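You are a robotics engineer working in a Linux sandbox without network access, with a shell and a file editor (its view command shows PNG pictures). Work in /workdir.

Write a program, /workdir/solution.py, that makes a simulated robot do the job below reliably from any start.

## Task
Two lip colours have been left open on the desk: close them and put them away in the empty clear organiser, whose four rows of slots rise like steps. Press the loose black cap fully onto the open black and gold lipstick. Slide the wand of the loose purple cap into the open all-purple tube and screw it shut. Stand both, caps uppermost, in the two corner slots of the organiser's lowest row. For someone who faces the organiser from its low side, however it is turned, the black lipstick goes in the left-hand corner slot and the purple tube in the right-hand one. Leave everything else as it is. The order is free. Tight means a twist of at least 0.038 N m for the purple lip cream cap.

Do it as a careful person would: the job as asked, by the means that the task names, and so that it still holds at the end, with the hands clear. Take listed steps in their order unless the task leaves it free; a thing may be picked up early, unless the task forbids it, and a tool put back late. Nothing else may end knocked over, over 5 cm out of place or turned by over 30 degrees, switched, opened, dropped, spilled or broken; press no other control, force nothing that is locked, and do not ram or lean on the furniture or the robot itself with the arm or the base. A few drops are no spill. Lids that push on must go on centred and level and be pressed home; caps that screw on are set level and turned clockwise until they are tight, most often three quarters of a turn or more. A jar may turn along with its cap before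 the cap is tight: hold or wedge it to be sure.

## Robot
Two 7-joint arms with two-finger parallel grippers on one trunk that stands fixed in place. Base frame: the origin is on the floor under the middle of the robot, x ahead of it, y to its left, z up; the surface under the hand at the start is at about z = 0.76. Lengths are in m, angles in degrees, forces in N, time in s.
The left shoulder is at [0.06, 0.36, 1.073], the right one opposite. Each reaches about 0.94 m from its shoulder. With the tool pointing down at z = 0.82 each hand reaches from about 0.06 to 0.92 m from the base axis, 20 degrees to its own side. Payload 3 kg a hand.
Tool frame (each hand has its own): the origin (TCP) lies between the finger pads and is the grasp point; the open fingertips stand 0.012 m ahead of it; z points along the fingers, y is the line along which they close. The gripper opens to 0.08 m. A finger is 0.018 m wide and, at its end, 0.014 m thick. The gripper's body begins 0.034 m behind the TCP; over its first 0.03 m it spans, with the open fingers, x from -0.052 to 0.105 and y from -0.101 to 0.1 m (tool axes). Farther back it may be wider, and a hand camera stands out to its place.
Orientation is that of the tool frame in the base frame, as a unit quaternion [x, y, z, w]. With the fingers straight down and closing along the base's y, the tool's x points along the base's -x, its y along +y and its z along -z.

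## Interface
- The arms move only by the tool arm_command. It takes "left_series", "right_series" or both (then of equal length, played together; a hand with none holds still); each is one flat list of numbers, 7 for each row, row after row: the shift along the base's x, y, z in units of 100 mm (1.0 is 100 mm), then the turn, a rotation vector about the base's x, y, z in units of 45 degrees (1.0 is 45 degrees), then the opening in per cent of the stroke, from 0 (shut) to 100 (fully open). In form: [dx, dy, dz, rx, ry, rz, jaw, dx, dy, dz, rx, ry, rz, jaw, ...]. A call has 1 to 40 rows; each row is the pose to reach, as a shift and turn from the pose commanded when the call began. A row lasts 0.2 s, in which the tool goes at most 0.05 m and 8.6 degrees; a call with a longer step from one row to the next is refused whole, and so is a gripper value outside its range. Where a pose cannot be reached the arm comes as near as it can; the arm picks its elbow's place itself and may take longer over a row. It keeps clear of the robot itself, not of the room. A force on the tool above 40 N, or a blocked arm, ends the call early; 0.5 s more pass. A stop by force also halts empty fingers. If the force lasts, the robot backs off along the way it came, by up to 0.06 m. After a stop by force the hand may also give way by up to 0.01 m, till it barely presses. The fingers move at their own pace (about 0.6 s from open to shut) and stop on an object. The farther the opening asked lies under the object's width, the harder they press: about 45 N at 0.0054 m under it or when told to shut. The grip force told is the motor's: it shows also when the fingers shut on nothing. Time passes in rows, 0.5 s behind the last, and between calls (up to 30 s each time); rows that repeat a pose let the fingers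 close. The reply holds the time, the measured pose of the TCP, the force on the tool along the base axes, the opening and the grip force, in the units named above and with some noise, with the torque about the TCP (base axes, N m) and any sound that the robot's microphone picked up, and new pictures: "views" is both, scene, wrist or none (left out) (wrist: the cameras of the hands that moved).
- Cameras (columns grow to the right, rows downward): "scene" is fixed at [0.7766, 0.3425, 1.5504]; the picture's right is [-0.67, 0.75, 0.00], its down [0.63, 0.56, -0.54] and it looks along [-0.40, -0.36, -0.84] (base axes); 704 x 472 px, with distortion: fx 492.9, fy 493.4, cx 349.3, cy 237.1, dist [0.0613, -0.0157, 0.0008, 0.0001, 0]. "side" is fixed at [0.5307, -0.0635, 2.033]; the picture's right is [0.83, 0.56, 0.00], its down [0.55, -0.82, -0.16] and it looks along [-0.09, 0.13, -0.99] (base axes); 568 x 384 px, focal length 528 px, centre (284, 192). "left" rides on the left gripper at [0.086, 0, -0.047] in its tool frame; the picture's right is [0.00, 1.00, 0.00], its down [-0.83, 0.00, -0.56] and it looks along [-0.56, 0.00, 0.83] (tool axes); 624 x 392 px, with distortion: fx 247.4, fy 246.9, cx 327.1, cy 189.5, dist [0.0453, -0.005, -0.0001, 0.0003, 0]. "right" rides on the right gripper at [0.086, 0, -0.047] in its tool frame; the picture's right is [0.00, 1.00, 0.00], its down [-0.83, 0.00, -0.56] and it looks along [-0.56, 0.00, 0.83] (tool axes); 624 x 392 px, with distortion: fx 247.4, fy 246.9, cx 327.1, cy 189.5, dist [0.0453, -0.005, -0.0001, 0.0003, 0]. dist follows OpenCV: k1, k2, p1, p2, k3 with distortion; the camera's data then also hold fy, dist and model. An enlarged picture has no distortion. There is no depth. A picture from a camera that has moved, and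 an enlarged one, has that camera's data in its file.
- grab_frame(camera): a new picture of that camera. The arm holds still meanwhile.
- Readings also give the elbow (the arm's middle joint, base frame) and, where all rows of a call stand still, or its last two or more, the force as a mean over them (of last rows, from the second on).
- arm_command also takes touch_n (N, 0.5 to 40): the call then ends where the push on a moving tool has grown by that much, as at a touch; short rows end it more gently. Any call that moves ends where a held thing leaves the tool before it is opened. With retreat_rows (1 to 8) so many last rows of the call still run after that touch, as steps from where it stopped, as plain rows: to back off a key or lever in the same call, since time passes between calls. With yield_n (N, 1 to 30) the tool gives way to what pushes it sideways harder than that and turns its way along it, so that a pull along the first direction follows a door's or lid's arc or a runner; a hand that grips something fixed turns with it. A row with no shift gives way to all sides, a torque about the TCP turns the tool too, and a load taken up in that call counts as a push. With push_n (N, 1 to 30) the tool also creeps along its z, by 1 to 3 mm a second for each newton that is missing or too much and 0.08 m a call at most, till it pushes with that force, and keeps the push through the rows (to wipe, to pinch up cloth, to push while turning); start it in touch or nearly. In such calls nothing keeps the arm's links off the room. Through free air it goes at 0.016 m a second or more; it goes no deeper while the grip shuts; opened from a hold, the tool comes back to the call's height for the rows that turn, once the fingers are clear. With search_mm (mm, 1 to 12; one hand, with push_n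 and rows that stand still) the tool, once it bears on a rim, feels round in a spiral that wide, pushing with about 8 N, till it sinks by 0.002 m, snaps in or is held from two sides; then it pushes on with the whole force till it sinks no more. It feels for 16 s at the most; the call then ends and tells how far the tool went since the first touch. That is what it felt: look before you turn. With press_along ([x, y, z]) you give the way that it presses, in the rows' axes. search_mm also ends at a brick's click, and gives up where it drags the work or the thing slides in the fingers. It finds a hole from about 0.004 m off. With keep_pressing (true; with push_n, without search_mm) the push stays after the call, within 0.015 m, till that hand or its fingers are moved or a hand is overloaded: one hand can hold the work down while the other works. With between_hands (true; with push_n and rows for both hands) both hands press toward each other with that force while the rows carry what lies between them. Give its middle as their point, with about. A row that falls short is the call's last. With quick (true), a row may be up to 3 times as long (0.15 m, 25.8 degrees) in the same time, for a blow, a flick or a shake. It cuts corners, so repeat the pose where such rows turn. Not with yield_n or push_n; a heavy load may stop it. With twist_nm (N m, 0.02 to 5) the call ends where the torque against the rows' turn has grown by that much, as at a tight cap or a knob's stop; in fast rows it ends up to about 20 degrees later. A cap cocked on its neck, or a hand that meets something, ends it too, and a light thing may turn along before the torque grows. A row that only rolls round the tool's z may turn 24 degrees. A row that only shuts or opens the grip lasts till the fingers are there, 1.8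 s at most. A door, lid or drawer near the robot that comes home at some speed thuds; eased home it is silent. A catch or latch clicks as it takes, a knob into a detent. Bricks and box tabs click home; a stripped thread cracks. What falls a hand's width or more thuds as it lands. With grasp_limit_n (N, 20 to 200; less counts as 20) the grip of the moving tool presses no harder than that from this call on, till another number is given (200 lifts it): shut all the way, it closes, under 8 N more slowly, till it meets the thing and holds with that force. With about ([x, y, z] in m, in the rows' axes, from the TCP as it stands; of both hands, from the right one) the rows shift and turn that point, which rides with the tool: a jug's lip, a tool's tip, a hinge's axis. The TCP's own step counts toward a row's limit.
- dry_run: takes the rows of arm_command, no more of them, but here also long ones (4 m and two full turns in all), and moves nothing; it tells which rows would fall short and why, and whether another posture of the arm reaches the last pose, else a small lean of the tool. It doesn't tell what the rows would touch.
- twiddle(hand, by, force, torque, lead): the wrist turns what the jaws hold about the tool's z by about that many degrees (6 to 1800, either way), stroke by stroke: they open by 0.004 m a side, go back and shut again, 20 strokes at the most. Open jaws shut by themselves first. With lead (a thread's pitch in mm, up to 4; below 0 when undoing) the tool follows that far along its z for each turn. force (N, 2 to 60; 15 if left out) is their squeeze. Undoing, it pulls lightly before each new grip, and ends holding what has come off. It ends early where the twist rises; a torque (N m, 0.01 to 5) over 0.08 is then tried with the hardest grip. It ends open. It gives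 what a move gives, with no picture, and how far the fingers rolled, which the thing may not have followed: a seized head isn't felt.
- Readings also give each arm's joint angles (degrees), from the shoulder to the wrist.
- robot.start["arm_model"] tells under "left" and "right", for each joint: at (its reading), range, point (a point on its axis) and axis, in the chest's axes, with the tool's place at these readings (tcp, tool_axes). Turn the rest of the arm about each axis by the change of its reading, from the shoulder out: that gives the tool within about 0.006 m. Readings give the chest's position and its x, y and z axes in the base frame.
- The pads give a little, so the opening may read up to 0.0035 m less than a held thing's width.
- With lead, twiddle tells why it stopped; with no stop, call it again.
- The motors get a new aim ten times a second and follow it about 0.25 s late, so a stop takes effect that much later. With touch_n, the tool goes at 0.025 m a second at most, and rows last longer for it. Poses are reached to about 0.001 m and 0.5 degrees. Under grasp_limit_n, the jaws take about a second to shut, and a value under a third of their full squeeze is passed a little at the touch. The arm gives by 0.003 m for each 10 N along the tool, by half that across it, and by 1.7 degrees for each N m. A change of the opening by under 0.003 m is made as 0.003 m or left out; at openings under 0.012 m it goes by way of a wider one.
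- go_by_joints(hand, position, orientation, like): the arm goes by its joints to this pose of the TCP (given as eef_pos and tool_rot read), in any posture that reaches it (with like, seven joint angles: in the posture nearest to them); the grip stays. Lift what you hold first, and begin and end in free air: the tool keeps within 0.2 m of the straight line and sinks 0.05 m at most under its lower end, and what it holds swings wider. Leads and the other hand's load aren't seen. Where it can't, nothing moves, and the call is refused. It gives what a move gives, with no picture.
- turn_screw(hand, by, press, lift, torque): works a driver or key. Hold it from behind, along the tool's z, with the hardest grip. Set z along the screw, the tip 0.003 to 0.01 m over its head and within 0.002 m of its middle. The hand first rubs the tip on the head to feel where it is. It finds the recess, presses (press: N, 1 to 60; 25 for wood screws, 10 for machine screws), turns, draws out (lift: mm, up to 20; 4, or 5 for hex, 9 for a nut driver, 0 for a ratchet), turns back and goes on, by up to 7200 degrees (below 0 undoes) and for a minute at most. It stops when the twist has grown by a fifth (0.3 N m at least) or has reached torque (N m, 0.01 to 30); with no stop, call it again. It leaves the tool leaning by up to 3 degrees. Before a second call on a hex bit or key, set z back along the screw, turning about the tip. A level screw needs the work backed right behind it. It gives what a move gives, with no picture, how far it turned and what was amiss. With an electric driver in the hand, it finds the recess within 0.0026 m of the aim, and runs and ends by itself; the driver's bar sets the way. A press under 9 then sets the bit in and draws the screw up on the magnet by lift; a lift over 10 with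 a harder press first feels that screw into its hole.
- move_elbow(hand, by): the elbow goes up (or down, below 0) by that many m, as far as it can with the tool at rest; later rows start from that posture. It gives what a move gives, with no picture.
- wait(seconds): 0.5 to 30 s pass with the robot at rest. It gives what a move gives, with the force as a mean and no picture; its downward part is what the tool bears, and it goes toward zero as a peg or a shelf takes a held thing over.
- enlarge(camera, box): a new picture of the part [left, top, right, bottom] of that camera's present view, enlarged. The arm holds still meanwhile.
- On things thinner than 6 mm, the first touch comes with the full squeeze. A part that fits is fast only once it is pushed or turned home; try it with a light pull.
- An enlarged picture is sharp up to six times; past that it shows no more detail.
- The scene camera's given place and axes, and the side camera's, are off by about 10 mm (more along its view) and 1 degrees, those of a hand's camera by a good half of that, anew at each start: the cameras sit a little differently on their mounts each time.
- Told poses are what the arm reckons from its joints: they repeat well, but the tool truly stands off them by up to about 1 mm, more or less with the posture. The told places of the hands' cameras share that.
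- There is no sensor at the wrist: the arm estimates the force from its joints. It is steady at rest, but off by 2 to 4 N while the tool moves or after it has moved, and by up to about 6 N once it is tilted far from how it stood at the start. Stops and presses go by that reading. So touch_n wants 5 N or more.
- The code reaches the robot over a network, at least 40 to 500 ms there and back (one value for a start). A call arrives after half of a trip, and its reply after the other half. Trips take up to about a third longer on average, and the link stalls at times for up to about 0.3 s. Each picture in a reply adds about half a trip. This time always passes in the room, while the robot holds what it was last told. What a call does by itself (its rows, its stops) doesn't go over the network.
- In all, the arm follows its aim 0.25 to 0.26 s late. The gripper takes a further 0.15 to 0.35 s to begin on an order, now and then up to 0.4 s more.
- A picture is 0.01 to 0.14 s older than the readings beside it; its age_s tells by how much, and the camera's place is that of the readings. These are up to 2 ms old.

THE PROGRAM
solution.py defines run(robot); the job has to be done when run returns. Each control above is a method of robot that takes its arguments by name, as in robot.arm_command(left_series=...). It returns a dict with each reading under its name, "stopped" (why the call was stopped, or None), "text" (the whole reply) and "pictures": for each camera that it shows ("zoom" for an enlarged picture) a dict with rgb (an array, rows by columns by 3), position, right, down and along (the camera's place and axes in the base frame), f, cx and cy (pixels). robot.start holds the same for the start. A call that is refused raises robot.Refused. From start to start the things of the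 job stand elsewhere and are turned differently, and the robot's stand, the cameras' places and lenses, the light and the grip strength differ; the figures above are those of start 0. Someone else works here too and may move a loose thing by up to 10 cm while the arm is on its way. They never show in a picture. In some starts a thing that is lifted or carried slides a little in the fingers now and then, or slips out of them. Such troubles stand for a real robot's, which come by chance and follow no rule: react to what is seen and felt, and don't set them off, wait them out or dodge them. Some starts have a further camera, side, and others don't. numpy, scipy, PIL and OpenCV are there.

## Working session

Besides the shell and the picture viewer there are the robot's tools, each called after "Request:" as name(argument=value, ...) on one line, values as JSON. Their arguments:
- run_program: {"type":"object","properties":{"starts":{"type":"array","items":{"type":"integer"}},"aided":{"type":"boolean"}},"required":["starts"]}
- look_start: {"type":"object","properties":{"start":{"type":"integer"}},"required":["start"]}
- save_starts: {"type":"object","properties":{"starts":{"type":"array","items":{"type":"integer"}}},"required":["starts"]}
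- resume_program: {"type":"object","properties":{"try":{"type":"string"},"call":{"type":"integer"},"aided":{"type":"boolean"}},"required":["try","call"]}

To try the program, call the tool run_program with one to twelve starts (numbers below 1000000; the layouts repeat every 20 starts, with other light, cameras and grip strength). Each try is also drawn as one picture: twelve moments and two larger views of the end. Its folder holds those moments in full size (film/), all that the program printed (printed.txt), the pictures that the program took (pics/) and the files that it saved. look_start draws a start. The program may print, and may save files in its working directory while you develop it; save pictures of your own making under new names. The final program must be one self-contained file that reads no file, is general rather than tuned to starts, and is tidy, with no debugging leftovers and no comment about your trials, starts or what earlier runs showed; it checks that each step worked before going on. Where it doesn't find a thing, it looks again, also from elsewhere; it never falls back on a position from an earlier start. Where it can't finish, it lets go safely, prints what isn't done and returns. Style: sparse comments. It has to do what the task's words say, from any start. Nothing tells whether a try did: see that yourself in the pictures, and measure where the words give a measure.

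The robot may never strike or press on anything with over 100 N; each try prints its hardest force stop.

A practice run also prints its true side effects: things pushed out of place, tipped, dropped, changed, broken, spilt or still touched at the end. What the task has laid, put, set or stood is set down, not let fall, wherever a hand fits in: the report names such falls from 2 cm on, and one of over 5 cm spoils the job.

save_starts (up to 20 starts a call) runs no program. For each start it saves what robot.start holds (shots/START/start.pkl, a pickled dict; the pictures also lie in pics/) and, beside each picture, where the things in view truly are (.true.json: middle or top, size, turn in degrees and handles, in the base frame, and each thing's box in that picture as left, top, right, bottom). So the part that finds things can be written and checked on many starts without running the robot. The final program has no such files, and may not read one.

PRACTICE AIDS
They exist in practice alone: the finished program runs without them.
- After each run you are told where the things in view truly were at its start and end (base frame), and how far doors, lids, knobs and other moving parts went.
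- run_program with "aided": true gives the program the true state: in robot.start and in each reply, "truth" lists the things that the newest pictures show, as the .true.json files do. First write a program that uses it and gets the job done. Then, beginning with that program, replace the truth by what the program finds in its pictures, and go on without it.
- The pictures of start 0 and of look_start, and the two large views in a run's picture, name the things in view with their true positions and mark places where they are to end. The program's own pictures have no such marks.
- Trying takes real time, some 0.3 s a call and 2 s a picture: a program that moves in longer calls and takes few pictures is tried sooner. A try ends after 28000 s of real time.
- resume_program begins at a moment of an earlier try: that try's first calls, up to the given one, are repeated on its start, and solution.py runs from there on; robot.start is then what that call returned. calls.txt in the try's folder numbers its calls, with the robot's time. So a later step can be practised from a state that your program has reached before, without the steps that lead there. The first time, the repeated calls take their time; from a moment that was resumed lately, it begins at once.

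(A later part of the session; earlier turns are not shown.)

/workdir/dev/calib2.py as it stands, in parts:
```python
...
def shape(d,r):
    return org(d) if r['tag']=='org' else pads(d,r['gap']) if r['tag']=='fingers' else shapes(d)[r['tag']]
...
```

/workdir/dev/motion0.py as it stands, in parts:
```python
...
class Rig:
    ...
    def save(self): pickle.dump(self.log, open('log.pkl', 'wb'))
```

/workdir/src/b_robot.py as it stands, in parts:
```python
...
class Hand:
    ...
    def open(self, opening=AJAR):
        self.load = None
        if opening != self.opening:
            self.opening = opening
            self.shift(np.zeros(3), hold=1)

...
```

```bash
cd /workdir && md5sum solution.py && wc -l solution.py && ls runs | tail -15 && ls runs/035_start3956 runs/035_start3956/film && cat dev/sum.sh
```

```text
960bb79cd1c888ffa14ef8e8622b1449  solution.py
1430 solution.py
034_start2544
034_start2645
034_start2746
034_start322
034_start625
035_start3047
035_start3148
035_start3249
035_start3350
035_start3451
035_start3552
035_start3653
035_start3754
035_start3855
035_start3956
runs/035_start3956:
calls.txt
film
film.png
pics
printed.txt
solution.py

runs/035_start3956/film:
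00_0s.png
01_24s.png
02_42s.png
03_65s.png
04_87s.png
05_104s.png
06_129s.png
07_156s.png
08_194s.png
09_241s.png
10_310s.png
11_367s.png
#!/bin/bash
# short summary of runs: dev/sum.sh 017
for d in /workdir/runs/$1_start*; do echo "== $(basename $d)"; grep "PRINT\|REFUSED\|>> enter\|<< feed\|>> lay_down\|tilt_for\|Traceback\|Error\|heard" $d/dev.log | sed -e 's/.*heard: /heard:/' -e 's/^ *[0-9.]* c[0-9]* //' -e 's/<< feed True/T/;s/<< feed False/F/;s/>> enter */E/;s/REFUSED go_by_joints.*/RJ/' | tr '\n' ' ' | cut -c1-900; echo; done
```

View /workdir/runs/035_start3956/film.png

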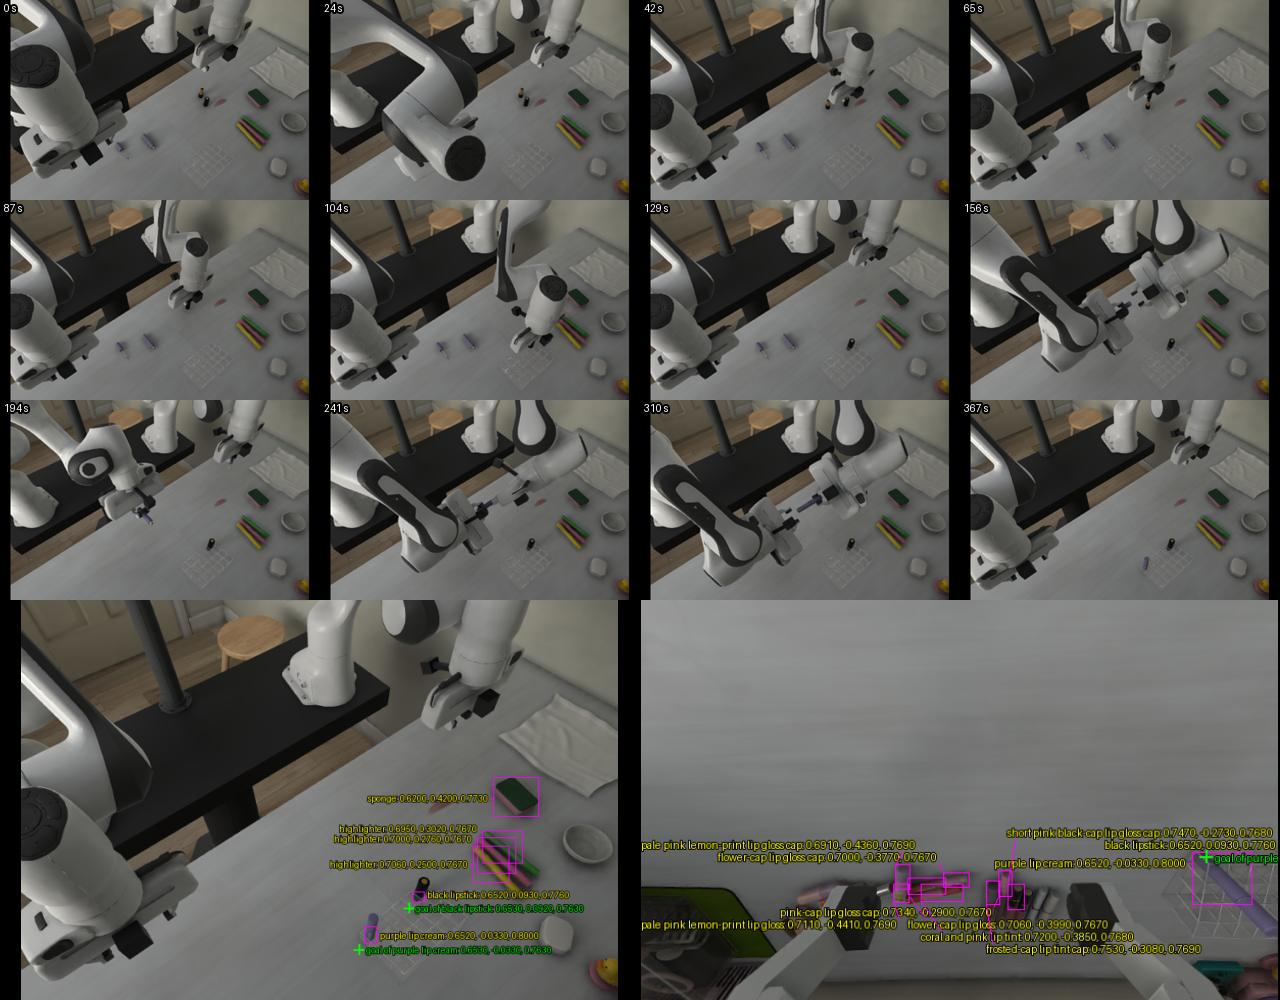

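```bash
cd /workdir && for d in runs/035_start*; do echo "== $d"; cat $d/printed.txt | tail -8; done
```

```text
== runs/035_start3047
Both are closed and stand in their slots.
== runs/035_start3148
Both are closed and stand in their slots.
== runs/035_start3249
Both are closed and stand in their slots.
== runs/035_start3350
Both are closed and stand in their slots.
== runs/035_start3451
purple lip cream: the open tube is not where it was
Both are closed and stand in their slots.
== runs/035_start3552
Both are closed and stand in their slots.
== runs/035_start3653
Both are closed and stand in their slots.
== runs/035_start3754
purple lip cream: the open tube is not where it was
Both are closed and stand in their slots.
== runs/035_start3855
Both are closed and stand in their slots.
== runs/035_start3956
black lipstick: the open lipstick is not where it was
Both are closed and stand in their slots.
```

```bash
cd /workdir && cat > dev/endm.py <<'EOF'
import sys, glob, numpy as np, cv2
from PIL import Image
run = sys.argv[1]
tiles = []
for d in sorted(glob.glob(f'runs/{run}_start*')):
    f = sorted(glob.glob(d + '/film/11_*.png'))[0]
    im = np.array(Image.open(f).convert('RGB'))
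    film = np.array(Image.open(d + '/film.png').convert('RGB'))
    big = film[600:1000, 0:640].astype(int)
    g = (big[..., 1] > 200) & (big[..., 0] < 70) & (big[..., 2] < 110)
    ys, xs = np.nonzero(g)
    h, w = im.shape[:2]
    s = h / 400
    x0 = (640 - w / s) / 2
    if len(xs):
        cy = (ys.mean()) * s - 15
        cx = (xs.min() - x0) * s + 25
    else:
        cx, cy = w / 2, h / 2
    r = 75
    cx = int(np.clip(cx, r, w - r)); cy = int(np.clip(cy, r, h - r))
    t = im[cy - r:cy + r, cx - r:cx + r].astype(float)
    t = np.clip(t * 190 / np.percentile(t, 90), 0, 255).astype(np.uint8)
    t = cv2.resize(t, (375, 375), interpolation=cv2.INTER_CUBIC)
    cv2.putText(t, d.split('start')[1], (4, 20), 0, 0.7, (255, 0, 0), 2)
    tiles.append(t)
while len(tiles) % 4: tiles.append(np.zeros_like(tiles[0]))
Image.fromarray(np.vstack([np.hstack(tiles[i:i + 4]) for i in range(0, len(tiles), 4)])).save(f'pics/end_{run}.png')
EOF
python3 dev/endm.py 035
```

```text
(no output)
```

View /workdir/pics/end_035.png

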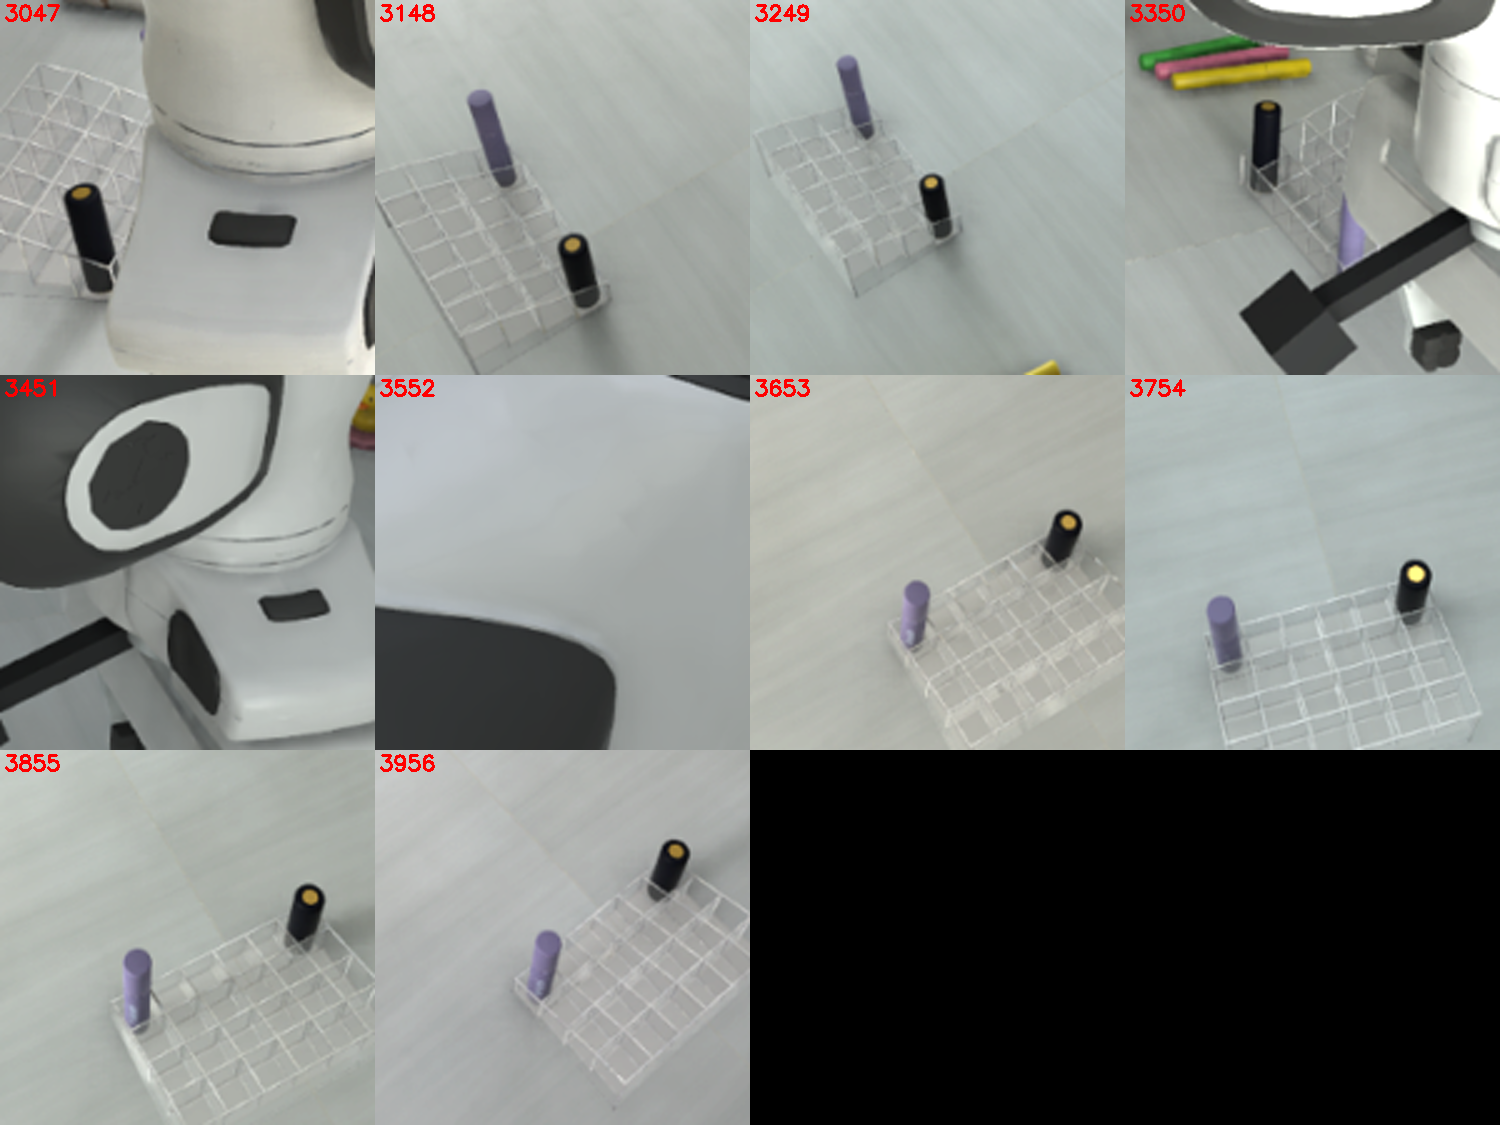

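```bash
cd /workdir && for s in 3047 3350 3451 3552; do echo $s; ls runs/035_start$s/pics | grep png | tail -4; tail -3 runs/035_start$s/calls.txt | cut -c1-200; done; cat > dev/lastp.py <<'EOF'
import sys, glob, numpy as np, cv2
from PIL import Image
run = sys.argv[1]
rows = []
for s in sys.argv[2:]:
    fs = sorted(glob.glob(f'runs/{run}_start{s}/pics/*.png'))[-2:]
    r = []
    for f in fs:
        t = cv2.resize(np.array(Image.open(f).convert('RGB')), (624, 392))
        cv2.putText(t, s + ' ' + f.split('/')[-1], (4, 20), 0, 0.6, (255, 0, 0), 2)
        r.append(t)
    rows.append(np.hstack(r))
Image.fromarray(np.vstack(rows)).save(f'pics/last_{run}.png')
EOF
python3 dev/lastp.py 035 3047 3350 3451 3552
```

```text
3047
279_zoom.png
280_zoom.png
281_zoom.png
282_zoom.png
247 312.9 s enlarge
248 316.2 s arm_command
249 318.0 s arm_command
3350
277_zoom.png
278_zoom.png
279_zoom.png
280_zoom.png
244 336.9 s enlarge
245 339.7 s arm_command
246 340.8 s arm_command
3451
300_zoom.png
301_zoom.png
302_zoom.png
303_zoom.png
263 411.3 s enlarge
264 414.3 s arm_command
265 415.6 s arm_command
3552
296_zoom.png
297_zoom.png
298_zoom.png
299_zoom.png
258 404.6 s enlarge
259 407.6 s arm_command
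260 408.9 s arm_command
```

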